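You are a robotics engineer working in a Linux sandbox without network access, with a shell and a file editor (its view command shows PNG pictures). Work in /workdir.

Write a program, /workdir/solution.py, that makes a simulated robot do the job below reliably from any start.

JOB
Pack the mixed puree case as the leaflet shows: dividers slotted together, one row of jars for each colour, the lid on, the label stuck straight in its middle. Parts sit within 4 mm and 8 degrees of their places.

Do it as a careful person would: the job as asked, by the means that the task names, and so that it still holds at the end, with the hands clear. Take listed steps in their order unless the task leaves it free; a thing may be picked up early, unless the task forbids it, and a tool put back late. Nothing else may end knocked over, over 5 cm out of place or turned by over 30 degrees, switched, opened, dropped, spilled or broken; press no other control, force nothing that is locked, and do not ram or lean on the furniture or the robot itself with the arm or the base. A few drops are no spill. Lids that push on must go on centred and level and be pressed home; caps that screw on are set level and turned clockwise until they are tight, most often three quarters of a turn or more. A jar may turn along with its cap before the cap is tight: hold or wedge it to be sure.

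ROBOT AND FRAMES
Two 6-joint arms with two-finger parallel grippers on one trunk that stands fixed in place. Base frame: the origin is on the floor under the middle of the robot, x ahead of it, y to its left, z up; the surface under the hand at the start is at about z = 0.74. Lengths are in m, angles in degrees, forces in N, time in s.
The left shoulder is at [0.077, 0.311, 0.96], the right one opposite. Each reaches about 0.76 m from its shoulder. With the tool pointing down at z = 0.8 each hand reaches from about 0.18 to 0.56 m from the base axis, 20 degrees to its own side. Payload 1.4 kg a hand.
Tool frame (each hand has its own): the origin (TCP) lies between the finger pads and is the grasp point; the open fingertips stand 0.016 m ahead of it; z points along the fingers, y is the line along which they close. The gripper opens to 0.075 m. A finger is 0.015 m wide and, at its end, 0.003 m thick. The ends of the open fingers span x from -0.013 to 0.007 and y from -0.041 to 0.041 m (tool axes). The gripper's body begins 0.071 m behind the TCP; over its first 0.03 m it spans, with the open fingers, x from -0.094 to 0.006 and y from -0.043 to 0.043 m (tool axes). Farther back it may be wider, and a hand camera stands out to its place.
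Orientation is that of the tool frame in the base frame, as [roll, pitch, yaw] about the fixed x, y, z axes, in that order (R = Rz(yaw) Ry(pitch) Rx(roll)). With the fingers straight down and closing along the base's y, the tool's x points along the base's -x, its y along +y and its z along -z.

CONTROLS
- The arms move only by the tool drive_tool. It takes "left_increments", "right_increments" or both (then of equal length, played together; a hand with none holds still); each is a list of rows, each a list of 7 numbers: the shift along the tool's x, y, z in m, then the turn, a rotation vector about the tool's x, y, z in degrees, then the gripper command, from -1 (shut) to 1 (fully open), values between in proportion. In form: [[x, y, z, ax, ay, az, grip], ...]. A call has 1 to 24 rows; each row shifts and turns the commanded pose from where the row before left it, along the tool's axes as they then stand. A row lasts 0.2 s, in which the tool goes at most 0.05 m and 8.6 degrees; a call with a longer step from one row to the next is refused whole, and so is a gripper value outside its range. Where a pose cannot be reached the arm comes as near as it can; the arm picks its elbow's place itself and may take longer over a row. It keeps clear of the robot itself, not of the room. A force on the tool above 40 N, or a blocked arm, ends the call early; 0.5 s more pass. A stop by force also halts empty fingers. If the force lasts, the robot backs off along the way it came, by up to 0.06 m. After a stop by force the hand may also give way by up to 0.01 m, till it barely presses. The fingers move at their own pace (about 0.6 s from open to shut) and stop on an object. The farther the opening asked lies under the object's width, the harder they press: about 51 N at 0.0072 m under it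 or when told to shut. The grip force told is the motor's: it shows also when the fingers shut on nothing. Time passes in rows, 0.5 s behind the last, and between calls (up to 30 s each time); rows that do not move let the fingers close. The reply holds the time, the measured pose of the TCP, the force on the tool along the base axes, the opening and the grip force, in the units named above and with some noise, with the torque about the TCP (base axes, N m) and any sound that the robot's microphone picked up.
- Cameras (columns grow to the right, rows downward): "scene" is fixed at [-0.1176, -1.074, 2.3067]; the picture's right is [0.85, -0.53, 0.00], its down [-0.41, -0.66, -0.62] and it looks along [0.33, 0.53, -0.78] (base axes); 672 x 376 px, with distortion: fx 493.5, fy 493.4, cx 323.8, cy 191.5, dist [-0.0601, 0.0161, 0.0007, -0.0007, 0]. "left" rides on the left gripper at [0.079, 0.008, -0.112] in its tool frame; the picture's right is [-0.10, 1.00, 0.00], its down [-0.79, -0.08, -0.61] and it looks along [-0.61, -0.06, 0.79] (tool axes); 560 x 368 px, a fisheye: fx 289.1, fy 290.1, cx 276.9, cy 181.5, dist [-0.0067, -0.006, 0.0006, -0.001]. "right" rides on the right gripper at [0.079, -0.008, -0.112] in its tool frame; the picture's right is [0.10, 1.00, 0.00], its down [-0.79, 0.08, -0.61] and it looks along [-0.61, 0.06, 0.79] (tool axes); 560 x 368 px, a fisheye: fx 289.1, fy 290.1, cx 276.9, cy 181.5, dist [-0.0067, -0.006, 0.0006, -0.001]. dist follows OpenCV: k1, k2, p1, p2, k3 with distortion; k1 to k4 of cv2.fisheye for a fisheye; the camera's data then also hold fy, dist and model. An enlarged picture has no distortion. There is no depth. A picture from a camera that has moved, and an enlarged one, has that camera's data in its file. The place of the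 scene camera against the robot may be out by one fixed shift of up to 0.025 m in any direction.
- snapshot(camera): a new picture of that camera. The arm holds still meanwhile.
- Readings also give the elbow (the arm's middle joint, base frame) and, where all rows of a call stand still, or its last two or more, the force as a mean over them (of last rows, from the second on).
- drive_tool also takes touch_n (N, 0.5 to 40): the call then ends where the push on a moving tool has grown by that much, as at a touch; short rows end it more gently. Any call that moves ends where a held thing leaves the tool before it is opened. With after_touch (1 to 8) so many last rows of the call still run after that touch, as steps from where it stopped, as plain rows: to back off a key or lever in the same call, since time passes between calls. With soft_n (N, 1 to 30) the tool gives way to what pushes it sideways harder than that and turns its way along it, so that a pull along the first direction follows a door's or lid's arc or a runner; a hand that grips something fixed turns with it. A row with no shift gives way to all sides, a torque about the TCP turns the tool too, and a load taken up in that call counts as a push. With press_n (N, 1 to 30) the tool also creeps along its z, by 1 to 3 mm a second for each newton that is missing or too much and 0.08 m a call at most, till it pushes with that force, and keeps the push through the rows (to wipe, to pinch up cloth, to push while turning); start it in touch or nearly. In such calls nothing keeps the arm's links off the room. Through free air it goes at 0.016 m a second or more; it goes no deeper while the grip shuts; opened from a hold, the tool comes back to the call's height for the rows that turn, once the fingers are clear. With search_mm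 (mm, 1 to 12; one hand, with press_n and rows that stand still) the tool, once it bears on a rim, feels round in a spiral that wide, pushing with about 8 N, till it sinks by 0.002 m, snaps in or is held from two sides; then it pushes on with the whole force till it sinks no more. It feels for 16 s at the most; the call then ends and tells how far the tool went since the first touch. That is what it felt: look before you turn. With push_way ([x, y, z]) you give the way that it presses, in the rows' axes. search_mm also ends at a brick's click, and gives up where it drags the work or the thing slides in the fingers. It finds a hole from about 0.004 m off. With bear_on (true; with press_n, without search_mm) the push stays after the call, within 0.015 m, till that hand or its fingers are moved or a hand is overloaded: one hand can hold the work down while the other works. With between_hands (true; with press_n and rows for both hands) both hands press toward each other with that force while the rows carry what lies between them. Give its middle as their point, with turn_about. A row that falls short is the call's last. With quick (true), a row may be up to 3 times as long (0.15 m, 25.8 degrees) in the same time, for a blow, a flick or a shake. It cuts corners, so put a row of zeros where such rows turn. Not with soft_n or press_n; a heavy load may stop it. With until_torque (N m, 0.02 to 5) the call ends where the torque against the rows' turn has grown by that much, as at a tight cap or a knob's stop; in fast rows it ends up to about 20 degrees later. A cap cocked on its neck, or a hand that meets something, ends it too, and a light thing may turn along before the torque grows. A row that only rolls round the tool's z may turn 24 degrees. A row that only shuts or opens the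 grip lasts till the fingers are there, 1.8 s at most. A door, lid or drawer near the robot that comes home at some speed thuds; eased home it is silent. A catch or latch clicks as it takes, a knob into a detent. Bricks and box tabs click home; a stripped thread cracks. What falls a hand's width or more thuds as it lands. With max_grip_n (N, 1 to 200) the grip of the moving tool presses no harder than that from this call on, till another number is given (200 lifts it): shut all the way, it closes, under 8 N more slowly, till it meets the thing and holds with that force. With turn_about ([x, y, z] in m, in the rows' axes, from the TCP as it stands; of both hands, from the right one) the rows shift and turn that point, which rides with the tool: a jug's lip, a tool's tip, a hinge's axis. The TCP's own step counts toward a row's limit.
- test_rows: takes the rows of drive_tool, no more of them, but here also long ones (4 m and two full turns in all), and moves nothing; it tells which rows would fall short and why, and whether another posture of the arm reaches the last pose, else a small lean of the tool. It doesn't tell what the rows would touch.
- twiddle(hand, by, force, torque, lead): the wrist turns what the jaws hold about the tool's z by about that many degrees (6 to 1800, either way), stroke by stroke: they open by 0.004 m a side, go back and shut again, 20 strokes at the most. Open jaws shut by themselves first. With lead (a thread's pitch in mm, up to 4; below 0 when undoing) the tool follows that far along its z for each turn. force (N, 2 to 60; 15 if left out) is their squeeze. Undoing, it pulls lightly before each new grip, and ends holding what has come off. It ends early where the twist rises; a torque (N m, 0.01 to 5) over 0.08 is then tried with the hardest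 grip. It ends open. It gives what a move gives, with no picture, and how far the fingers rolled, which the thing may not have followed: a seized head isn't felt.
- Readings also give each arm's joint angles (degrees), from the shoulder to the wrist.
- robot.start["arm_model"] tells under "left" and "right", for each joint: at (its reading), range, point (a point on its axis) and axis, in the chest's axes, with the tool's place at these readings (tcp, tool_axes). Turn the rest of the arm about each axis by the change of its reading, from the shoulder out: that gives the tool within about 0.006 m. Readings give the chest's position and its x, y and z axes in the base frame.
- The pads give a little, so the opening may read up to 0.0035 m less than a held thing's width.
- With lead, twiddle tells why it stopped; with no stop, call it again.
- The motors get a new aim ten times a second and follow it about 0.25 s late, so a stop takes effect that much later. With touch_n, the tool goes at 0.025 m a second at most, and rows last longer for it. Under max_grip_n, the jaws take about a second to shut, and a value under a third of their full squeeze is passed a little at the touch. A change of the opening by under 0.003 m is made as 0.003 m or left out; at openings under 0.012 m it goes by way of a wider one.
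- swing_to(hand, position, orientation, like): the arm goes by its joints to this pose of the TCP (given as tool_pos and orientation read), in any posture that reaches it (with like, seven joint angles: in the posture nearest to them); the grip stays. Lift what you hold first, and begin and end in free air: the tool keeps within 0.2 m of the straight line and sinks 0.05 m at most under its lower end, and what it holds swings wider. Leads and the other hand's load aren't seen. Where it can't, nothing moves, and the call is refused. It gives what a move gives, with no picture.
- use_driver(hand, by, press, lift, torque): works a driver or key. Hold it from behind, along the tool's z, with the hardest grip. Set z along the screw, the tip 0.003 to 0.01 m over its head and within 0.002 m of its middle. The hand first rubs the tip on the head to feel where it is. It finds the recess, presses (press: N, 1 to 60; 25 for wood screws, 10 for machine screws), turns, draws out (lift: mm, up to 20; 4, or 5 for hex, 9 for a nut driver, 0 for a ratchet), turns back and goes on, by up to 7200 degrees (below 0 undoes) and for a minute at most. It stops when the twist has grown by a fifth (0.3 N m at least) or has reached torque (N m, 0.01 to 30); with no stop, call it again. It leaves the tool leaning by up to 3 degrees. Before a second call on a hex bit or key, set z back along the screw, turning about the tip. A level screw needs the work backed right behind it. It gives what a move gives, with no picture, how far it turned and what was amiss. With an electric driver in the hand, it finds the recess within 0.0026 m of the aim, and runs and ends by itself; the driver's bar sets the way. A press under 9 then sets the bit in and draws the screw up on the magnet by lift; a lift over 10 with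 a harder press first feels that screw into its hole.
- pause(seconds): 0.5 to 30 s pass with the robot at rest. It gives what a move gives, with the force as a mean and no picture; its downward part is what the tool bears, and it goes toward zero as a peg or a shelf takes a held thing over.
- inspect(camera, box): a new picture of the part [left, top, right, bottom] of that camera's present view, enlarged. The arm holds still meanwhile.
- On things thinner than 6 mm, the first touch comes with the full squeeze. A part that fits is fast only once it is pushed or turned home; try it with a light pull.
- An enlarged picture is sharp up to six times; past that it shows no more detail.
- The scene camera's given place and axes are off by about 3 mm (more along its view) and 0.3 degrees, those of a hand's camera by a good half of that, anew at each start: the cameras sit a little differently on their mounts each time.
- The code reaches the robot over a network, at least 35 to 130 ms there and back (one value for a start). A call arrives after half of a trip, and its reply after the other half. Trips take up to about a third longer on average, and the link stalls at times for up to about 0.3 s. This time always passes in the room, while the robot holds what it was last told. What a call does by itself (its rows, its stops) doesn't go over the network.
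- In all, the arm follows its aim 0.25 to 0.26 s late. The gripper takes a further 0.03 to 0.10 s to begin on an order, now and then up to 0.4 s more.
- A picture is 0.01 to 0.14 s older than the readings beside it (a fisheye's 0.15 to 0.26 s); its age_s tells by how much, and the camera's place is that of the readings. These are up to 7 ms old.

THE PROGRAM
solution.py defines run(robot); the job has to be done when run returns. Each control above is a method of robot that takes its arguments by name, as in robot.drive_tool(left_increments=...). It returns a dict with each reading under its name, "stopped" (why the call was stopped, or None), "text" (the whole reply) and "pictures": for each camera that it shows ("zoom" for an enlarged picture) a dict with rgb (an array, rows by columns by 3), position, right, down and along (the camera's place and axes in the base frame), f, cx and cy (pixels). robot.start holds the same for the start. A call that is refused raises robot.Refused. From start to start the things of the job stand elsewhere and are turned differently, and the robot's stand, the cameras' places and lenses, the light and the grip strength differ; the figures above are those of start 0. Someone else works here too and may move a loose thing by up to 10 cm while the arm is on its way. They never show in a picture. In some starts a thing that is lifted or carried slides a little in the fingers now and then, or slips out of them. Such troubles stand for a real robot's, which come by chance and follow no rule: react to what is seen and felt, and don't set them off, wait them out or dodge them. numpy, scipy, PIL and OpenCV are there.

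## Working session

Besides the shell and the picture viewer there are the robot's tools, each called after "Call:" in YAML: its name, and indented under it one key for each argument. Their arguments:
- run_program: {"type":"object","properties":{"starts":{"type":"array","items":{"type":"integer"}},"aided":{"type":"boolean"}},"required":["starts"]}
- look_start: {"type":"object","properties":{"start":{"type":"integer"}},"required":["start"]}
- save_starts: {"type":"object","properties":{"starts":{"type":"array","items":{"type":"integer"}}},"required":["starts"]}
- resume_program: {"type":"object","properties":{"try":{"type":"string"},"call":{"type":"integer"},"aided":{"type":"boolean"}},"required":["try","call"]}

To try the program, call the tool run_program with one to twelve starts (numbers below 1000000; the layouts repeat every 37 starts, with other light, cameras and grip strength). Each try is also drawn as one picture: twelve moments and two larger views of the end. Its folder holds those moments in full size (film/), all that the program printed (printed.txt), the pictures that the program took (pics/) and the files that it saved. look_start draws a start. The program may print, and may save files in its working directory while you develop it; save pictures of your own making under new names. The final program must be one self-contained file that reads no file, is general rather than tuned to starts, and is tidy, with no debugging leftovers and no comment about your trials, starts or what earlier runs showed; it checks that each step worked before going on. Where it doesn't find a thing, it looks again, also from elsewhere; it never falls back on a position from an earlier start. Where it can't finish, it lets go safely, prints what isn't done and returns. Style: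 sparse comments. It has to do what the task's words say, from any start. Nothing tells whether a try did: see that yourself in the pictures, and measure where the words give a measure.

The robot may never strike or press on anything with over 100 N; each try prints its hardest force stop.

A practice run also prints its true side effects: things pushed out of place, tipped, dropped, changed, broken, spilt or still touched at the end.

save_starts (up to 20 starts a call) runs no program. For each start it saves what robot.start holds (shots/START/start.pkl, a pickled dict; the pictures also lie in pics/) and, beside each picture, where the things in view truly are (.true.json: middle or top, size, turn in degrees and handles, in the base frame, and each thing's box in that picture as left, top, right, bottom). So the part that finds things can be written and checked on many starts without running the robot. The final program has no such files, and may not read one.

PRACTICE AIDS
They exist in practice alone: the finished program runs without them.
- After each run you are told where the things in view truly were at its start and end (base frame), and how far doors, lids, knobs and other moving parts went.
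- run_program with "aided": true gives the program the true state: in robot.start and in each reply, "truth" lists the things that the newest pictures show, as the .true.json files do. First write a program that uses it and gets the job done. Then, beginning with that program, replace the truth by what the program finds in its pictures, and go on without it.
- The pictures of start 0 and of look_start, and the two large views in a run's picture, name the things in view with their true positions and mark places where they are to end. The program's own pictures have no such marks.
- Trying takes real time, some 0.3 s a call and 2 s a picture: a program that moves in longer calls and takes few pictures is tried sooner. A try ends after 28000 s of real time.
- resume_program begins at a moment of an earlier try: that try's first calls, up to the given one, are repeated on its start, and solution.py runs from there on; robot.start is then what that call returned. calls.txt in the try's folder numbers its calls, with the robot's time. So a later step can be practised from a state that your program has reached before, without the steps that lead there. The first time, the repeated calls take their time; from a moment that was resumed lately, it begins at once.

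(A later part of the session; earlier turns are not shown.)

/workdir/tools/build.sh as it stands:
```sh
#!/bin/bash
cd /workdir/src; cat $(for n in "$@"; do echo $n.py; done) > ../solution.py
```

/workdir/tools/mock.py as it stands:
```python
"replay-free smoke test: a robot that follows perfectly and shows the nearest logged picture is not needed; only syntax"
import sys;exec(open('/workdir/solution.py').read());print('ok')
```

```bash
cd /workdir; ls; wc -l src/*.py; cat tools/b.sh; cat src/x3.py; cat src/dbg.py
```

```text
calib.pkl
layouts
pairs.pkl
pics
runs
shots
solution.py
src
start0
tools
   219 src/arm.py
   338 src/bench.py
    68 src/dbg.py
    60 src/find.py
   189 src/jars.py
    56 src/job.py
   109 src/kin.py
   168 src/label.py
   198 src/lid.py
   213 src/models.py
    69 src/room.py
   169 src/shift.py
   114 src/shot.py
    93 src/strips.py
   115 src/track.py
    44 src/view.py
    87 src/world.py
    30 src/x0.py
    81 src/x1.py
    34 src/x2.py
     9 src/x3.py
    22 src/x4.py
    11 src/x5.py
    39 src/x6.py
    40 src/xb.py
    24 src/xh.py
    56 src/xp.py
    10 src/xr.py
    44 src/xs.py
    42 src/xv.py
  2751 total
cd /workdir; tools/build.sh kin view track shot arm world find models room bench strips jars lid label shift job "$@" dbg && python3 tools/mock.py


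def run(robot):
    global JOB
    job = JOB = Job(robot)
    job.survey()
    job.work()
    job.park(job.left)
    job.park(job.right)


import pickle, traceback
np.set_printoptions(precision=1, suppress=True, linewidth=200)
SHOTS = []
CALLS = [0]
class Counted:
    def __init__(s, robot): s._r = robot; s.start = robot.start; s.Refused = robot.Refused
    def __getattr__(s, k):
        f = getattr(s._r, k)
        def g(**kw):
            r = f(**kw); CALLS[0] += 1
            return r
        return g
def LOG(*a):
    out = []
    if a[0] == 'text' and not a[1]: return
    if a[0] == 'state': save_state(a[1], 'state_%d.pkl' % CALLS[0]); a = ('state', a[1].progress())
    for x in a:
        if isinstance(x, dict): out.append('n%d/%d odd%.1f d%s %s' % (x['count'], x['seen'].sum(), x['odd'], x['shift'][:3] * 1e3, np.degrees(x['shift'][3:])))
        elif isinstance(x, np.ndarray) and x.shape == (4, 4): out.append('(%.4f %.4f %.4f|%s)' % (*x[:3, 3], Rot.from_matrix(x[:3, :3]).as_euler('xyz', degrees=True)))
        elif isinstance(x, tuple): out.append('(' + ' '.join('%.3g' % v for v in x) + ')')
        elif isinstance(x, (float, np.floating)): out.append('%.4g' % x)
        else: out.append(str(x))
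    if a[0] == 'check' and a[3] is None or a[0] == 'way': return
    with open('log.txt', 'a') as f: f.write('#%d/%d ' % (len(SHOTS), CALLS[0]) + ' '.join(out) + '\n')
def _picture(self, arm):
    reply = self.robot.snapshot(camera=arm.hand)
    q0 = arm.q.copy()
    s = Shot(reply['pictures'][arm.hand], arm)
    SHOTS.append(dict(q0=q0, q=arm.q.copy(), tag='', truth=reply.get('truth'), tool=arm.tool(), in_hand=arm.in_hand, hand=arm.hand, pic=s.pic, opening=arm.opening, link=s.link, mount=arm.mount, err=arm.err.copy(),
                      held={h: (a.held.name, a.tool() @ a.in_hand) for h, a in self.arms.items() if a.held},
                      things={t.name: self.where(t) for t in self.standing + list(self.packed)}))
    return s
Bench.picture = _picture
MOVES = []
_follow = Arm.follow
def _f(self, path, *a, **k):
    q0, way = self.q.copy(), self.way.copy()
    _follow(self, path, *a, **k)
    MOVES.append(dict(hand=self.hand, k=len(SHOTS), n=len(path), q0=q0, way0=way, way=self.way.copy(), q=self.q.copy(), want=path[-1] - self.play, cmd=ik(self.hand, self.cmd)[0], w=self.held.weight if self.held else 0, bias=self.bias.copy(), fr=self.friction.copy()))
Arm.follow = _f
_init = Shot.__init__
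def _shot(self, pic, arm):
    _init(self, pic, arm); self.pic = pic
Shot.__init__ = _shot
def save_state(job, path):
    n = lambda t: t and t.name
    arms = {h: {k: (n(v) if k in ('held', 'lost') else v) for k, v in vars(a).items() if k not in ('robot', 'first', 'partner')} for h, a in job.arms.items()}
    pickle.dump(dict(arms=arms, cal=(job.cal.slots, job.cal.x, job.cal.P), standing=[n(t) for t in job.standing], rack=[n(t) for t in job.rack.strips],
                     packed={n(t): T for t, T in job.packed.items()}, rest={k: v for k, v in vars(job).items() if isinstance(v, (np.ndarray, float, int))}), open(path, 'wb'))
def load_state(robot, path):
    S = pickle.load(open(path, 'rb'))
    def init(a, robot, hand): a.robot = robot; a.first = None; vars(a).update(S['arms'][hand])
    Arm.__init__ = init
    job = Job(robot); job.jars = [Jar(c, i) for c in Jar.HUES for i in range(4)]
    by = {t.name: t for t in job.jars + job.strips + [job.case, job.rack, job.lid, job.label]}; by[None] = None
    job.cal.slots, job.cal.x, job.cal.P = S['cal']; vars(job).update(S['rest'])
    if job.lid_on: job.lid.z = job.lid.level = .818
    job.standing = [by[n] for n in S['standing']]; job.rack.strips = [by[n] for n in S['rack']]; job.packed = {by[n]: T for n, T in S['packed'].items()}
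    for a in job.arms.values(): a.held, a.lost = by[a.held], by[a.lost]
    return job
_run = run
def run(robot):
    try: _run(Counted(robot))
    except Exception: LOG(traceback.format_exc()); print(traceback.format_exc().splitlines()[-1][:150])
    if 'JOB' in globals(): save_state(JOB, 'state.pkl')
    pickle.dump(dict(log=SHOTS, moves=MOVES, truth=robot.start.get('truth')), open('log.pkl', 'wb'))
```

```bash
cd /workdir; cat src/kin.py src/room.py
```

```text
import re
from copy import copy
from functools import lru_cache
from itertools import product

import numpy as np
import cv2
from scipy.optimize import linear_sum_assignment
from scipy.spatial import ConvexHull
from scipy.spatial.distance import cdist
from scipy.spatial.transform import Rotation as Rot

SIDE = {'left': 1, 'right': -1}
LO = np.radians([-148, -88, 2, -88, 2, -118])
HI = np.radians([148, 118, 175, 88, 178, 118])
FOLDED = np.radians(155)
FLIP = np.diag([-1., 1, -1])


def rx(a):
    c, s = np.cos(a), np.sin(a)
    return np.array([[1, 0, 0], [0, c, -s], [0, s, c]])


def ry(a):
    c, s = np.cos(a), np.sin(a)
    return np.array([[c, 0, s], [0, 1, 0], [-s, 0, c]])


def rz(a):
    c, s = np.cos(a), np.sin(a)
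    return np.array([[c, -s, 0], [s, c, 0], [0, 0, 1]])


def pose(p=(0, 0, 0), R=None):
    T = np.eye(4)
    T[:3, 3] = p
    if R is not None:
        T[:3, :3] = R
    return T


def inv(T):
    return pose(-T[:3, :3].T @ T[:3, 3], T[:3, :3].T)


def apply(T, P):
    return np.asarray(P, float) @ T[:3, :3].T + T[:3, 3]


def rotvec(R):
    return Rot.from_matrix(R).as_rotvec()


def rotmat(v):
    return cv2.Rodrigues(np.asarray(v, float))[0]


def wrap(a, period=2 * np.pi):
    return (a + period / 2) % period - period / 2


def aim(heading, tilt=0.):
    """Tool axes with level jaws, the fingers leaning from straight down toward the heading."""
    return rz(heading) @ ry(-tilt) @ FLIP


def pinch(heading, dip, roll):
    """Tool axes with one finger above the other, pointing along the heading and down by the dip."""
    return aim(heading, np.pi / 2 - dip) @ rz(roll)


def chain(hand, q):
    """Joint origins, joint axes and the tool's pose."""
    R0 = rz(q[0])
    base = np.array([.06, .3 * SIDE[hand], .96])
    shoulder = base + R0 @ [.02, 0, 0]
    elbow = shoulder + R0 @ ry(q[1]) @ [0, 0, .264]
    wrist = elbow + R0 @ ry(q[1] + q[2] - np.pi / 2) @ [.245, 0, .06]
    R4 = R0 @ ry(q[1] + q[2] + q[3] - np.pi)
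    cross = wrist + R4 @ [0, 0, -.074]
    R5 = R4 @ rx(q[4] - np.pi / 2)
    R = R5 @ rz(q[5]) @ FLIP
    origins = np.array([base, shoulder, elbow, wrist, cross, cross])
    axes = np.array([R0[:, 2], R0[:, 1], R0[:, 1], R0[:, 1], R4[:, 0], R5[:, 2]])
    return origins, axes, pose(cross + R @ [.044, 0, .1663], R)


def fk(hand, q):
    return chain(hand, q)[2]


def ik(hand, T):
    """Joint angles with the elbow up, and the room left to the nearest limit (below 0: out of reach)."""
    w = apply(T, [-.044, 0, -.1663]) - [.06, .3 * SIDE[hand], .96]
    yaw = np.arctan2(w[1], w[0])
    M = rz(-yaw) @ T[:3, :3] @ FLIP
    pitch = np.arctan2(M[0, 2], M[2, 2])
    swing = -np.arcsin(np.clip(M[1, 2], -1, 1))
    roll = np.arctan2(M[1, 0], M[1, 1])
    r = np.hypot(w[0], w[1]) - .02 + .074 * np.sin(pitch)
    h = w[2] + .074 * np.cos(pitch)
    a, b, d = .264, np.hypot(.245, .06), np.hypot(r, h)
    bend = np.arccos(np.clip((d * d - a * a - b * b) / (2 * a * b), -1, 1))
    q1 = np.arctan2(r, h) - np.arctan2(b * np.sin(bend), a + b * np.cos(bend))
    q2 = bend + np.arctan2(.06, .245)
    q = np.array([yaw, q1, q2, pitch + np.pi - q1 - q2, swing + np.pi / 2, roll])
    room = min((q - LO).min(), (HI - q).min(), FOLDED - q2, (bend - .35) / 2 + 10 * min(a + b - d, 0))
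    return q, room


@lru_cache(None)
def hand_balls(hand, millimetres):
    """Spheres (x, y, z, radius) that cover the hand at an opening, in the tool's frame."""
    levels, backs, thicks = np.array(FINGER[::-1]).T
    balls = []
    for z in (.016, .012, .007, .002, -.003, -.009, -.016, -.024, -.033, -.043, -.053, -.063):
        back, thick = np.interp(z, levels, backs), np.interp(z, levels, thicks)
        for s in np.linspace(0, 1, 3 + int(-back / .012)):
            balls += [[.006 + s * (back - .006), side * (millimetres / 2000 + y), z, 0]
                      for side in (1, -1) for y in (0, thick * (1 - .4 * s))]
    balls += [[x, y, z, .008] for x in np.linspace(-.086, -.002, 7) for y in np.linspace(-.038, .038, 7) for z in (-.077, -.095)]
    balls += [[x, .008 * SIDE[hand], z, r] for x, z, r in ((.079, -.112, .02), (.088, -.124, .022), (.06, -.13, .018),
                                                          (.04, -.135, .018), (.02, -.135, .018))]
    return np.array(balls + [[-.044, 0, -.125, .04], [-.044, 0, -.166, .04]])


def outline_balls(solids):
    """Points on the edges of some blocks."""
    points = []
    for centre, half in solids:
        for axis in range(3):
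            line = np.linspace(-1, 1, int(half[axis] / .006) + 2)
            points += [centre + half * np.roll([s, u, v], axis) for s in line for u in (1, -1) for v in (1, -1)]
    return np.c_[points, np.zeros(len(points))]


def carry(T, balls):
    return np.c_[apply(T, balls[:, :3]), balls[:, 3]]


def arm_balls(hand, q):
    origins = chain(hand, q)[0]
    points = [a + s * (b - a) for a, b, n in ((origins[2], origins[3], 6), (origins[3], origins[4], 2))
              for s in np.linspace(0, 1, n)]
    return np.c_[points, np.full(len(points), .042)]


def body_gap(hand, balls):
    """How far a hand keeps from its own shoulder and from the robot's post."""
    x, y, _, r = balls.T
    shoulder = np.hypot(x - .06, y - .3 * SIDE[hand]) - .085
    return (np.minimum(shoulder, np.hypot(x, np.maximum(abs(y) - .06, 0)) - .135) - r).min()


class Room:
    """What stands around a hand: blocks, jars and the other arm."""

    def __init__(self, blocks, jars, balls):
        self.turns = np.array([T[:3, :3] for T, _ in blocks])
        self.centres = np.array([apply(T, solid[0]) for T, solid in blocks])
        self.halves = np.array([solid[1] for _, solid in blocks])
        self.jars, self.balls = np.reshape(jars, (-1, 3)), balls

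    def gap(self, balls, floor=TABLE):
        P, r = balls[:, :3], balls[:, 3]
        gaps = [(P[:, 2] - r).min() - floor]
        d = abs((P - self.centres[:, None]) @ self.turns) - self.halves[:, None]
        gaps.append((np.linalg.norm(np.maximum(d, 0), axis=2) + np.minimum(d.max(2), 0) - r).min())
        low = P[:, 2] - r < .87
        if len(self.jars) and low.any():
            d = P[low] - self.jars[:, None]
            for radius, height in ((.0255, .052), (.022, .068)):
                out, up = np.hypot(d[..., 0], d[..., 1]) - radius, d[..., 2] - height
                gaps.append((np.hypot(np.maximum(out, 0), np.maximum(up, 0)) + np.minimum(np.maximum(out, up), 0) - r[low]).min())
        if len(self.balls):
            gaps.append((cdist(P[::3], self.balls[:, :3]) - r[::3, None] - self.balls[:, 3]).min() - .035)
        return min(gaps)
```

```bash
cd /workdir; cat src/arm.py src/world.py src/view.py
```

```text
class Trouble(Exception):
    pass


def reading(reply, hand):
    return pose(reply[hand + '_tool_pos'], Rot.from_euler('xyz', reply[hand + '_orientation'], degrees=True).as_matrix())


def shortfall(reply):
    """Why a call did not get to its end; the joints' usual lag doesn't count."""
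    lags = re.findall(r'short by ([\d.]+) m and ([\d.]+) degrees', reply['text'])
    if 'would meet' in reply['text'] or any(float(way) > .015 or float(turn) > 8 for way, turn in lags):
        return 'a pose is out of reach'
    return reply['stopped']


def difference(A, B):
    """The nudge that takes pose A to pose B."""
    M = inv(A) @ B
    return np.r_[M[:3, 3], rotvec(M[:3, :3])]


def between(A, B, s):
    return nudge(A, s * difference(A, B))


def shifted(T, d):
    return pose(T[:3, 3] + d, T[:3, :3])


def true_tool(hand, q, err):
    """The tool's pose with the errors of stand, joints and hand mount."""
    base = pose([.06, .3 * SIDE[hand], .96])
    return nudge(nudge(base, err[:6]) @ inv(base) @ fk(hand, q + err[6:12]), err[12:])


def torques(hand, q, load, own=1):
    """What the weights of a load and of the arm itself ask of each joint."""
    origins, axes, T = chain(hand, q)
    masses = ((origins[2], 1.1 * own, 2), (origins[3], .72 * own, 3), (origins[4], .62 * own, 4),
              (apply(T, [-.03, 0, -.09]), .7 * own, 6), (T[:3, 3], load, 6))
    return sum(9.81 * mass * np.cross(axes, P - origins)[:, 2] * (np.arange(6) < n) for P, mass, n in masses)


class Arm:
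    PLAY = np.radians([.15, .08, .02, .03, .11, .09])
    GIVE = np.radians([0, .06, .02, .35, .3, 0])
    DEAD = np.radians([.03, .05, .05, .08, .08, .15])
    STIFF = np.array([80., 80, 80, 35, 35, 35])

    def __init__(self, robot, hand):
        self.robot, self.hand = robot, hand
        self.friction = np.radians([.35, 1.1, .65, .62, .62, .6])
        self.bias = np.radians([0, 0, -.4, .2, 0, 0])
        self.err = np.zeros(18)
        self.cmd = reading(robot.start, hand)
        self.mount = inv(self.cmd) @ View(robot.start['pictures'][hand]).told
        self.q = ik(hand, self.cmd)[0]
        self.play = np.zeros(6)
        self.way = np.zeros(6)
        self.opening = robot.start[hand + '_opening']
        self.grip, self.synced = 1., False
        self.held = self.in_hand = self.lost = self.first = self.partner = None

    def load(self):
        return self.held.weight if self.held else 0

    def flex(self, q):
        return -self.GIVE * torques(self.hand, q, self.load())

    def link(self):
        return self.q + self.play + self.flex(self.q)

    def tool(self):
        return true_tool(self.hand, self.link(), self.err)

    def solve(self, T):
        """Link angles that truly put the tool at T, and the room left to the limits."""
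        guess = T
        for _ in range(4):
            q, room = ik(self.hand, guess)
            guess = guess @ inv(true_tool(self.hand, q, self.err)) @ T
        return q, room

    def sag(self, q):
        return torques(self.hand, q, self.load(), 0) / self.STIFF

    def take(self, reply):
        q = ik(self.hand, reading(reply, self.hand))[0]
        self.q, self.play = q, np.clip(self.play - (q - self.q), -self.PLAY, self.PLAY)
        self.opening = reply[self.hand + '_opening']

    def send(self, poses, still=1, **options):
        rows, at = [], self.cmd
        for T in poses:
            d = difference(at, T)
            n = int(max(np.linalg.norm(d[:3]) / .049, np.linalg.norm(d[3:]) / .148)) + 1
            for k in range(n):
                step = difference(between(at, T, k / n), between(at, T, (k + 1) / n))
                rows.append([*map(float, step[:3]), *map(float, np.degrees(step[3:])), self.grip])
            at = T
        rows += [[0.] * 6 + [self.grip]] * still
        for k in range(0, len(rows), 24):
            reply = self.robot.drive_tool(**{self.hand + '_increments': rows[k:k + 24]}, **options)
            why = shortfall(reply)
            self.synced &= 'out of reach' not in reply['text']
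            LOG('text', [line for line in reply['text'].splitlines() if re.search('reach|sound|hear|stopped|thud|click', line)])
            if self.held and (reply[self.hand + '_opening'] < .5 * self.held.width or 'left the tool' in str(why)):
                LOG('note', 'lost', self.held.name, why)
                why, self.lost, self.held = f'the {self.held.name} slipped out', self.held, None
            if why:
                self.take(reply)
                self.cmd, self.synced = reading(reply, self.hand), False
                self.way[:] = 0
                LOG('stopped', self.hand, why)
                raise Trouble(why)
        self.cmd = at
        self.partner.take(reply)
        return reply

    def sync(self):
        """Make the commanded pose known again; needs free air."""
        T = fk(self.hand, self.q)
        angles = Rot.from_matrix(T[:3, :3]).as_euler('xyz', degrees=True)
        try:
            reply = self.robot.swing_to(hand=self.hand, position=T[:3, 3].tolist(), orientation=angles.tolist())
        except self.robot.Refused:
            return
        self.take(reply)
        self.cmd, self.synced = T, True
        self.way[:] = 0

    def relax(self):
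        """Stop pushing against whatever holds the hand back."""
        self.take(self.send([fk(self.hand, self.q + self.bias + self.sag(self.q))]))
        self.way[:] = 0

    def follow(self, path, still=1):
        """Run through link angles, leading each joint by its friction and play."""
        q, play, way = self.q.copy(), self.play.copy(), self.way.copy()
        lead = ik(self.hand, self.cmd)[0] - q - self.sag(q)
        poses, turned = [], np.array([q, play])
        for link in path:
            link = link - self.flex(link)
            e = link - q - play
            go = abs(e) > self.DEAD
            sign = np.sign(e)
            care = np.where((sign != way) & (len(path) == 1), .75, 1)
            lead = np.where(go, self.bias + sign * self.friction * care, lead)
            if not poses and len(path) > 1 and (go & (sign != way)).any():
                poses.append(fk(self.hand, q + lead + self.sag(q)))
            turned = np.where(go & (sign != way), [q, play], turned)
            play = np.where(go, -sign * self.PLAY, play)
            q = np.where(go, link - play, q)
            way = np.where(go, sign, way)
            poses.append(fk(self.hand, np.clip(q + lead + self.sag(q), LO + .005, HI - .005)))
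        far = abs(q - self.q).max() > .08
        reply = self.send(poses, still)
        self.q, self.play = turned
        self.take(reply)
        self.way = way
        short = (q - self.q) * go * (care == 1)
        if abs(short).max() > .1:
            self.synced = False
        short = np.clip(short, -.012, .012) * .6 if far else np.clip(short, -.006, .006) * .3
        self.bias += short
        self.friction = np.clip(self.friction + .2 * short * way, .003, .028)

    def miss(self, T, point=(0, 0, 0)):
        """How far a point of the tool is from where pose T has it, and the turn between them."""
        now = self.tool()
        return apply(T, point) - apply(now, point), np.linalg.norm(difference(now, T)[3:])

    def settle(self, T, tol=.001, point=(0, 0, 0), tries=6):
        for _ in range(tries):
            d, turn = self.miss(T, point)
            if np.linalg.norm(d * [1, 1, .5]) < tol and turn < 10 * tol:
                return True
            self.follow(self.links([T]))
        return False

    def sink(self, goal, start, end, point, step=.003):
        """Go down along goal(height) in small, corrected steps; gives the height where the hand stays."""
        height, idle, waits = start, 0, 0
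        d = self.miss(goal(height), point)[0]
        while idle < 3 and height - d[2] > end + .001:
            last = height - d[2]
            waits = waits + 1 if np.hypot(*d[:2]) > .0015 and waits < 2 and d[2] > -.003 else 0
            height = max(min(height - step * (not waits), last), last - .006, end - .002)
            self.follow(self.links([goal(height)]))
            d = self.miss(goal(height), point)[0]
            idle = idle + 1 if height - d[2] > last - .001 and d[2] < -.002 else 0
            LOG('sink', '%.1f' % ((height - d[2]) * 1e3), d * 1e3)
        return height - d[2]

    def through(self, stops, pace=.02, still=1):
        """Go along straight lines, by about the pace in each row."""
        poses = []
        for A, B in zip([self.tool()] + stops, stops):
            d = difference(A, B)
            n = int(max(np.linalg.norm(d[:3]) / pace, np.linalg.norm(d[3:]) / min(.1, 6 * pace))) + 1
            poses += [between(A, B, (k + 1) / n) for k in range(n)]
        self.follow(self.links(poses), still)

    def line(self, T, pace=.02, still=1):
        self.through([T], pace, still)

    def links(self, poses):
        solved = [self.solve(T) for T in poses]
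        if min(room for _, room in solved) < -.1:
            raise Trouble('a pose is out of reach')
        return [q for q, _ in solved]

    def fingers(self, width, force=None, rows=2):
        self.grip = float(np.clip(2 * width / .075 - 1, -1, 1))
        self.take(self.send([], rows, **({'max_grip_n': force} if force else {})))
        return self.opening


def seen_from(T, spread):
    """The spread of a pose T in its own axes, given that of the frame which carries it."""
    R, p = T[:3, :3].T, T[:3, 3]
    A = np.block([[R, -R @ np.cross(np.eye(3), p)], [np.zeros((3, 3)), R]])
    return A @ spread @ A.T


class Calibration:
    """One filter over both arms' hidden errors and the places of the things they look at."""
    JITTER = np.diag([.0004] * 3 + [.0012] * 3) ** 2

    def __init__(self, arms):
        self.arms = arms
        self.slots = {'left': 0, 'right': 18}
        spread = [.01] * 3 + [.012, .025, .008] + [.008, .015, .015, .045, .025, .01] + [.003] * 3 + [.005, .005, .04]
        self.x = np.zeros(36)
        self.P = np.diag(spread * 2) ** 2
        for hand in arms:
            for p in ([.35, .1, .85], [.35, .5, .85], [.5, .3, .85]):
                q = ik(hand, pose(np.multiply(p, [1, SIDE[hand], 1]), aim(0, .2)))[0]
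                H = self.slopes(lambda x: true_tool(hand, q, self.errors(hand, x)), self.own(hand))[:3]
                self.P -= self.P @ H.T @ np.linalg.solve(H @ self.P @ H.T + np.eye(3) * .012 ** 2, H @ self.P)

    def own(self, hand):
        return list(range(self.slots[hand], self.slots[hand] + 18))

    def errors(self, hand, x):
        return x[self.slots[hand]:self.slots[hand] + 18]

    def slopes(self, f, which, x=None):
        x = self.x if x is None else x
        T, H = f(x), np.zeros((6, len(x)))
        for i in which:
            y = x.copy()
            y[i] += 1e-5
            M = inv(T) @ f(y)
            H[:, i] = np.r_[M[:3, 3], M[2, 1], M[0, 2], M[1, 0]] / 1e-5
        return H

    def put(self, name, T, spread=.02, turn=.1, height=0.):
        """Start anew on where a thing stands."""
        if name not in self.slots:
            self.slots[name] = len(self.x)
            self.x = np.r_[self.x, np.zeros(4)]
            self.P = np.pad(self.P, (0, 4))
        i = self.slots[name]
        self.x[i:i + 4] = *T[:3, 3], np.arctan2(T[1, 0], T[0, 0])
        self.P[i:i + 4] = self.P[:, i:i + 4] = 0
        self.P[i:i + 4, i:i + 4] = np.diag([spread, spread, height + 1e-5, turn]) ** 2

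    def loosen(self, name, spread=.002, turn=.015):
        i = self.slots[name]
        self.P[i:i + 4, i:i + 4] += np.diag([spread, spread, 0, turn]) ** 2

    def place(self, name, x=None):
        x = self.x if x is None else x
        i = self.slots[name]
        return pose(x[i:i + 3], rz(x[i + 3]))

    def relative(self, shot, name):
        def f(x):
            return inv(true_tool(shot.hand, shot.link, self.errors(shot.hand, x)) @ shot.mount) @ self.place(name, x)
        return f, self.own(shot.hand) + list(range(self.slots[name], self.slots[name] + 4))

    def expect(self, shot, name):
        f, which = self.relative(shot, name)
        H, T = self.slopes(f, which), f(self.x)
        return T, H @ self.P @ H.T + seen_from(T, self.JITTER)

    def learn(self, shot, name, fit):
        f, which = self.relative(shot, name)
        seen = fit['T']
        noise = np.linalg.inv(fit['info'] + 1e-3 * np.eye(6)) + seen_from(seen, self.JITTER)
        x = self.x.copy()
        for _ in range(3):
            H = self.slopes(f, which, x)
            gain = self.P @ H.T @ np.linalg.inv(H @ self.P @ H.T + noise)
            x = self.x + gain @ (difference(f(x), seen) + fit['pull'] + H @ (x - self.x))
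        self.x = x
        self.P = self.P - gain @ H @ self.P
        self.P = (self.P + self.P.T) / 2
        own = self.own(shot.hand)
        self.P[own, own] += np.array([5e-5] * 3 + [1.5e-4] * 9 + [5e-5] * 3 + [1.5e-4] * 3) ** 2
        for hand, arm in self.arms.items():
            arm.err = self.errors(hand, x)


class View:
    """A picture with its lens; points are given in the camera's frame."""

    def __init__(self, pic):
        self.raw = np.asarray(pic['rgb'])
        self.h, self.w = self.raw.shape[:2]
        self.f = np.array([pic['f'], pic.get('fy', pic['f'])], float)
        self.c = np.array([pic['cx'], pic['cy']], float)
        self.model = pic.get('model')
        self.k = np.asarray(pic.get('dist', [0] * 5), float)
        u, _, vt = np.linalg.svd(np.c_[pic['right'], pic['down'], pic['along']])
        self.told = pose(pic['position'], u @ vt)

    def project(self, P):
        P = np.asarray(P, float)
        k = self.k
        if self.model == 'fisheye':
            r = np.hypot(P[..., 0], P[..., 1]) + 1e-12
            t = np.minimum(np.arctan2(r, P[..., 2]), 1.7)
            t2 = t * t
            xy = P[..., :2] * (t * (1 + t2 * (k[0] + t2 * (k[1] + t2 * (k[2] + t2 * k[3])))) / r)[..., None]
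        else:
            xy = P[..., :2] / np.maximum(P[..., 2:], 1e-3)
            if self.model == 'radial':
                x, y = xy[..., 0], xy[..., 1]
                r2 = np.minimum(x * x + y * y, 2)
                g = 1 + r2 * (k[0] + r2 * (k[1] + r2 * k[4]))
                xy = np.stack([x * g + 2 * k[2] * x * y + k[3] * (r2 + 2 * x * x),
                               y * g + 2 * k[3] * x * y + k[2] * (r2 + 2 * y * y)], -1)
        return xy * self.f + self.c

    def rays(self, uv):
        want = (np.asarray(uv, float) - self.c) / self.f
        xy = want.copy()
        for _ in range(6):
            if self.model == 'fisheye':
                t = np.linalg.norm(xy, axis=-1, keepdims=True) + 1e-12
                d = np.concatenate([xy * np.sin(t) / t, np.cos(t)], -1)
            else:
                d = np.concatenate([xy, np.ones_like(xy[..., :1])], -1)
            xy = xy + want - (self.project(d) - self.c) / self.f
        return d / np.linalg.norm(d, axis=-1, keepdims=True)
```

```bash
cd /workdir; cat src/bench.py
```

```text
D = np.radians
TIP, TOE = pose([-.001, 0, .016]), pose([.006, 0, .016])
HALF_TURN = pose(R=rz(np.pi))
ROUGH = np.diag([.007, .007, .01, .04, .04, .05]) ** 2
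WIDE = [(.28, .45, 1., 8, 8), (.44, .32, .99, 5, 10), (.28, .14, 1., -12, 8)]
MORE = [(.42, .46, .98, -45, 15), (.42, .12, .98, 35, 15), (.54, .3, .98, -15, 22), (.36, .3, 1., 50, 12), (.36, .3, 1., -50, 12)]


def yaw_of(T):
    return np.arctan2(T[1, 0], T[0, 0])


def radial(hand, P):
    return np.arctan2(P[1] - .3 * SIDE[hand], P[0] - .06)


def raised(T, by):
    return shifted(T, [0, 0, by])


def joint_path(hand, stops):
    path = []
    for p, q in zip(stops, stops[1:]):
        far = np.linalg.norm(fk(hand, q)[:3, 3] - fk(hand, p)[:3, 3])
        n = int(max(abs(q - p).max() / .09, far / .03)) + 2
        s = np.arange(1, n + 1) / n
        path += [p + (q - p) * k for k in .5 * s + .5 * s * s * (3 - 2 * s)]


class Bench:
    """Knows where things are, and moves the arms among them."""

    def __init__(self, robot):
        self.robot = robot
        self.arms = {hand: Arm(robot, hand) for hand in SIDE}
        self.left, self.right = self.arms['left'], self.arms['right']
        self.left.partner, self.right.partner = self.right, self.left
        self.cal = Calibration(self.arms)
        self.strips = [Strip(i) for i in range(5)]
        self.case, self.rack, self.lid, self.label = Case(), Rack(self.strips), Lid(), Label()
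        self.jars, self.standing, self.packed, self.margin = [], [], {}, .06
        self.lid_on = self.closed = self.laid = self.stuck = False

    def where(self, thing):
        if thing in self.packed:
            return self.where(self.case) @ self.packed[thing]
        if thing in self.rack.strips:
            return self.where(self.rack) @ thing.in_rack
        return self.cal.place(thing.name)

    def stand(self, thing, T, spread=.008):
        self.cal.put(thing.name, pose([*T[:2, 3], thing.z], T[:3, :3]), spread, height=thing.lift)
        if thing not in self.standing:
            self.standing.append(thing)

    def room(self, arm, skip=(), alone=False, coming=()):
        """What is in a hand's way; with the other arm, also at its coming poses, unless alone."""
        things = self.standing + list(self.packed) + (self.rack.strips if self.rack in self.standing else [])
        things = [(t, self.where(t)) for t in things if t not in skip]
        blocks = [(T, s) for t, T in things if not isinstance(t, Jar) for s in t.solids]
        if 'label' in self.cal.slots:
            blocks.append((self.cal.place('label'), DISPENSER))
        blocks.append((pose(), block(-.3, .09, -.2, .2, 0, 1.6)))
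        other = arm.partner
        postures = [] if alone else [other.link()] + [other.solve(T)[0] for T in coming]
        balls = [ball for q in postures for ball in (*self.balls(other, q)[::4], *arm_balls(other.hand, q))]
        return Room(blocks, [T[:3, 3] for t, T in things if isinstance(t, Jar)], np.array(balls))

    def balls(self, arm, q):
        own = hand_balls(arm.hand, round(arm.opening * 1000))
        if arm.held:
            own = np.r_[own, carry(arm.in_hand, outline_balls(arm.held.solids))]
        return np.r_[carry(true_tool(arm.hand, q, arm.err), own), arm_balls(arm.hand, q)]

    def gap(self, arm, room, q):
        balls = self.balls(arm, q)
        return min(room.gap(balls), body_gap(arm.hand, balls[:-8]))

    def leeway(self, arm, room, T, opening):
        balls = carry(T, hand_balls(arm.hand, round(opening * 1000)))
        return min(room.gap(balls), body_gap(arm.hand, balls) - .005)

    def fits(self, arm, room, T, opening, margin):
        return self.leeway(arm, room, T, opening) > margin

    def allows(self, arm, room, T, opening, margin):
        return self.reaches(arm, T) and self.fits(arm, room, T, opening, margin) and room.gap(arm_balls(arm.hand, arm.solve(T)[0])) > 0

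    def reaches(self, arm, T, rise=0.):
        return ik(arm.hand, T)[1] > -.5 and all(arm.solve(raised(T, z))[1] > self.margin for z in {0., rise})

    def take(self, arm, thing):
        T = inv(arm.tool()) @ self.where(thing)
        if isinstance(thing, Jar):
            T[1, 3] -= apply(T, [0, 0, .062])[1]
        arm.held, arm.in_hand, arm.first = thing, T, (self.picture(arm), T)

    def measure_held(self, shot):
        arm = shot.arm
        T = arm.held.held(arm.first[0], shot, arm.first[1])
        if T is not None:
            arm.in_hand = T
        return T is not None

    def line_up(self, arm):
        """Measure the held thing and the case in one picture; else the other hand looks for the case."""
        shot, other = self.picture(arm), arm.partner
        self.measure_held(shot)
        spread = self.cal.P.copy()
        self.cal.loosen('case')
        if not self.check(shot, self.case, .5):
            self.cal.P = spread
            seen = self.check(self.look(other, self.where(self.case)[:3, 3] + [0, 0, .06], .3, 0, 40), self.case, .45)
            self.park(other)
            if not seen:
                raise Trouble('the case is not where it was')

    def feel_down(self, arm, goal, start, end, point, offsets, step=.003):
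        """Lower goal(height, offset); where it catches, try the other offsets. Gives the one that went in."""
        for offset in offsets:
            arm.line(goal(start, offset), .004)
            now = arm.sink(lambda height: goal(height, offset), start, end, point, step)
            if now < end + .003:
                return offset
            LOG('note', 'caught', arm.held.name, now, offset)
            start = now + .005
            arm.line(goal(start, offset), .003)
        raise Trouble(f'the {arm.held.name} is caught on its way')

    def let_go(self, arm, opening):
        arm.held = None
        arm.fingers(opening, rows=3)

    def press(self, points, depth, drag=(0, 0, 0)):
        """Press on some points with the shut fingers of a hand that reaches them all."""
        for arm, tilt in sorted(product((self.right, self.left), (16, 24, 32, 40, 48, 56)), key=lambda way: way[1]):
            R = aim(radial(arm.hand, np.mean(points, 0)), D(tilt))
            poses = [pose(P, R) @ inv(TOE) for P in points]
            if all(self.reaches(arm, raised(T, -depth), depth + .04) for T in poses):
                break
        else:
            raise Trouble('no hand reaches the place to press on')
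        self.park(arm.partner)
        arm.fingers(0, 20)
        self.travel(arm, raised(poses[0], .03))
        for T in poses:
            arm.line(raised(T, .008), .008)
            arm.through([raised(T, -depth), shifted(raised(T, -depth), drag)], .003, 3)
            LOG('press', arm.miss(T, TOE[:3, 3])[0] * 1e3)
            arm.line(raised(arm.tool(), .01), .004)
        arm.line(raised(arm.tool(), .03), .008)
        arm.fingers(.075)

    def travel(self, arm, T):
        """Go to a pose by the joints, round whatever is in the way."""
        if not arm.synced:
            arm.sync()
        (b, space), a, A = arm.solve(T), arm.link(), arm.tool()
        if space < -.05:
            raise Trouble('a pose is out of reach')
        room = self.room(arm)
        need = min(.02, self.gap(arm, room, a) - .002, self.gap(arm, room, b) - .002)
        yaw = (a[0] + b[0]) / 2
        hub = pose([.06 + .34 * np.cos(yaw), .3 * SIDE[arm.hand] + .34 * np.sin(yaw), .98], aim(yaw, .4))
        straight = [pose(A[:3, 3] + s * (T - A)[:3, 3], between(A, T, s)[:3, :3]) for s in np.arange(1, 7) / 7]

        def routes():
            for rise, middle in product((0, .04, .08, .12), ([], [hub], straight)):
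                vias = [raised(P, rise) for P in [A][:rise > 0] + middle + [T][:rise > 0]]
                yield joint_path(arm.hand, [a] + [q for q, space in map(arm.solve, vias) if space > 0] + [b])
            rng = np.random.default_rng(0)
            for _ in range(150):
                bow = np.sin(np.linspace(0, np.pi, len(best) + 1))[1:, None] ** rng.uniform(.6, 1.5) * rng.normal(0, .12, 6)
                yield np.clip(best + bow, np.minimum(LO + .05, best), np.maximum(np.minimum(HI - .05, FOLDED), best))
        best, widest = None, -1
        for path in routes():
            gap = min(self.gap(arm, room, q) for q in path)
            if gap > widest:
                best, widest = path, gap
            if widest >= need:
                break
        if widest < min(need, .004) - .002:
            raise Trouble('there is no free way for the arm')
        arm.follow(best, still=2)

    def post(self, arm, x, y, z, heading, tilt):
        side = SIDE[arm.hand]
        return pose([x, y * side, z], aim(D(heading) * side, D(tilt)))

    def park(self, arm):
        T = self.post(arm, *WIDE[0])
        if np.linalg.norm(arm.tool()[:3, 3] - T[:3, 3]) > .03:
            self.travel(arm, T)

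    def withdraw(self, arm):
        """Lift a hand straight up until it is clear of everything."""
        for _ in range(6):
            T = raised(arm.tool(), .025)
            if self.gap(arm, self.room(arm, alone=True), arm.link()) > .02 or not self.reaches(arm, T):
                return
            arm.line(T, .008)

    def picture(self, arm):
        return Shot(self.robot.snapshot(camera=arm.hand)['pictures'][arm.hand], arm)

    def viewpoint(self, arm, P, dist, turn, lean, coming=()):
        """A free pose that shows a point from about that distance, side and slant."""
        room = self.room(arm, coming=coming)
        options = sorted((abs(dl) / 20 + abs(dt) / 40 + abs(dd) / .06, dl, dt, dd) for dl in range(-25, 45, 5)
                         for dt in range(-90, 91, 15) for dd in (0, -.04, .04, .08, .14, .2))
        for _, dl, dt, dd in options:
            h, l = radial(arm.hand, P) + D(turn + dt), D(lean + dl)
            R = aim(h, l - D(22))
            eye = P - (dist + dd) * np.array([np.sin(l) * np.cos(h), np.sin(l) * np.sin(h), -np.cos(l)])
            T = pose(eye - R @ arm.mount[:3, 3], R)
            if min(T[2, 3], eye[2] - .01) > .855 and self.reaches(arm, T) and self.gap(arm, room, arm.solve(T)[0]) > .022:
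                return T
        raise Trouble('there is nowhere to look from')

    def look(self, arm, P, dist=.24, turn=0, lean=30):
        self.travel(arm, self.viewpoint(arm, np.asarray(P), dist, turn, lean))
        return self.picture(arm)

    def check(self, shot, thing, share=.6):
        """Whether the picture shows a standing thing where it should be; refines all that is known."""
        T, cov = self.cal.expect(shot, thing.name)
        fit = fit_thing(shot, thing, T, 2 * cov)
        ok = bool(fit) and fit['share'] > share and fit['odd'] < 5
        LOG('check', shot.hand, thing.name, fit)
        if ok:
            self.cal.learn(shot, thing.name, fit)
        return ok

    def spot(self, thing, shots, box=(.1, .95, -.8, .7)):
        """Find a thing anew in some pictures."""
        found = [(v, T, shot) for shot in shots for v, T in search(shot, thing.level, thing.pattern, box, D(thing.yaws))]
        for value, T, shot in sorted(found, key=lambda f: -f[0])[:4]:
            T = pose([*T[:2, 3], thing.z], T[:3, :3])
            if thing is self.case and thing in self.standing and T[:3, 0] @ self.where(thing)[:3, 0] < 0:
                T = T @ HALF_TURN
            fit = fit_thing(shot, thing, inv(shot.camera()) @ T, ROUGH) if value > thing.likely else None
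            LOG('spot', shot.hand, thing.name, fit, value, T)
            if fit and fit['share'] > thing.share:
                self.stand(thing, T, .03)
                if np.linalg.norm(fit['T'][:3, 3]) < thing.near:
                    self.cal.learn(shot, thing.name, fit)
                return True
        return False

    def seek(self, arm, thing, shots=(), **options):
        """Find a thing in the given pictures, else from other places."""
        if self.spot(thing, shots, **options):
            return
        for view in WIDE + MORE:
            self.travel(arm, self.post(arm, *view))
            if self.spot(thing, [self.picture(arm)], **options):
                return
        raise Trouble(f'the {thing.name} is not to be seen')

    def confirm(self, arm, thing, shot):
        if not self.check(shot, thing):
            self.cal.loosen(thing.name, .007, .05)
            if not self.check(shot, thing, thing.share):
                self.seek(arm, thing, [shot])

    def tour(self, arm, views):
        shots = []
        for view in views:
            self.travel(arm, self.post(arm, *view))
            shots.append(self.picture(arm))
        return shots

    def circle(self, arm, thing, views):
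        shots = []
        for turn, lean, dist in views:
            shots.append(self.look(arm, [*self.where(thing)[:2, 3], thing.level], dist, turn, lean))
            self.confirm(arm, thing, shots[-1])
        return shots

    def stand_by(self, eye, thing, dist, lean, coming):
        """Confirm a thing's place from where the other hand's coming work on it can be watched."""
        eye.fingers(.075)
        self.cal.loosen(thing.name)
        for _ in range(3):
            T = self.viewpoint(eye, np.array([*self.where(thing)[:2, 3], thing.level]), dist, 0, lean, coming())
            if np.linalg.norm(difference(eye.tool(), T)[:3]) < .03:
                break
            self.travel(eye, T)
            self.confirm(eye, thing, self.picture(eye))

    def count_jars(self, shots):
        """List the jars that stand on the table."""
        self.standing = [t for t in self.standing if not isinstance(t, Jar)]
        for colour in Jar.HUES:
            free = [jar for jar in self.jars if jar.colour == colour and jar not in self.packed]
            for value, p, _ in find_jars(shots, colour, 10):
                covered = any((abs(apply(inv(self.where(t)), [*p, 0])[:2]) < [.125, .095]).all()
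                              for t in (self.lid, self.case) if t in self.standing)
                if free and value > .55 and not covered:
                    self.stand(free[0], pose([*p, TABLE]))
                    near = sorted(shots, key=lambda s: np.linalg.norm(s.camera()[:2, 3] - p))
                    if sum(self.check(shot, free[0], .62) for shot in near) > (value < .75):
                        free.pop(0)
                    else:
                        self.standing.remove(free[0])
        return all(jar in self.standing or jar in self.packed for jar in self.jars)

    def survey(self):
        left, right = self.left, self.right
        self.jars = [Jar(colour, i) for colour in Jar.HUES for i in range(4)]
        seen_left = self.tour(left, WIDE[::-1])
        wide = self.tour(right, WIDE)
        left.mount, right.mount = true_mount(seen_left), true_mount(wide)
        self.seek(right, self.case, wide)
        close = self.circle(right, self.case, [(0, 28, .26), (55, 28, .24), (-50, 28, .24), (0, 48, .22), (15, 20, .19)])
        for shot in wide:
            self.check(shot, self.case)
        self.seek(right, self.rack, wide)
        close += self.circle(right, self.rack, [(0, 30, .22)])
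        self.seek(right, self.lid, wide + close[-1:])
        self.park(right)
        seen_left += self.circle(left, self.case, [(0, 45, .28), (-40, 45, .28), (35, 35, .26)])
        for shot in seen_left[:3]:
            self.check(shot, self.case)
        seen_left += self.tour(left, MORE[:2])
        self.seek(left, self.label, seen_left)
        seen_left += self.circle(left, self.label, [(0, 35, .18)])
        shots = wide + close + seen_left
        if not self.count_jars(shots):
            shots += self.tour(left, MORE[2:])
            self.count_jars(shots)
        self.park(left)
        C = self.where(self.case)
        self.far_side = np.sign(C[0, 1] + .3 * C[1, 1])
        self.ground = np.array([self.where(t)[:2, 3] for t in self.standing])
```

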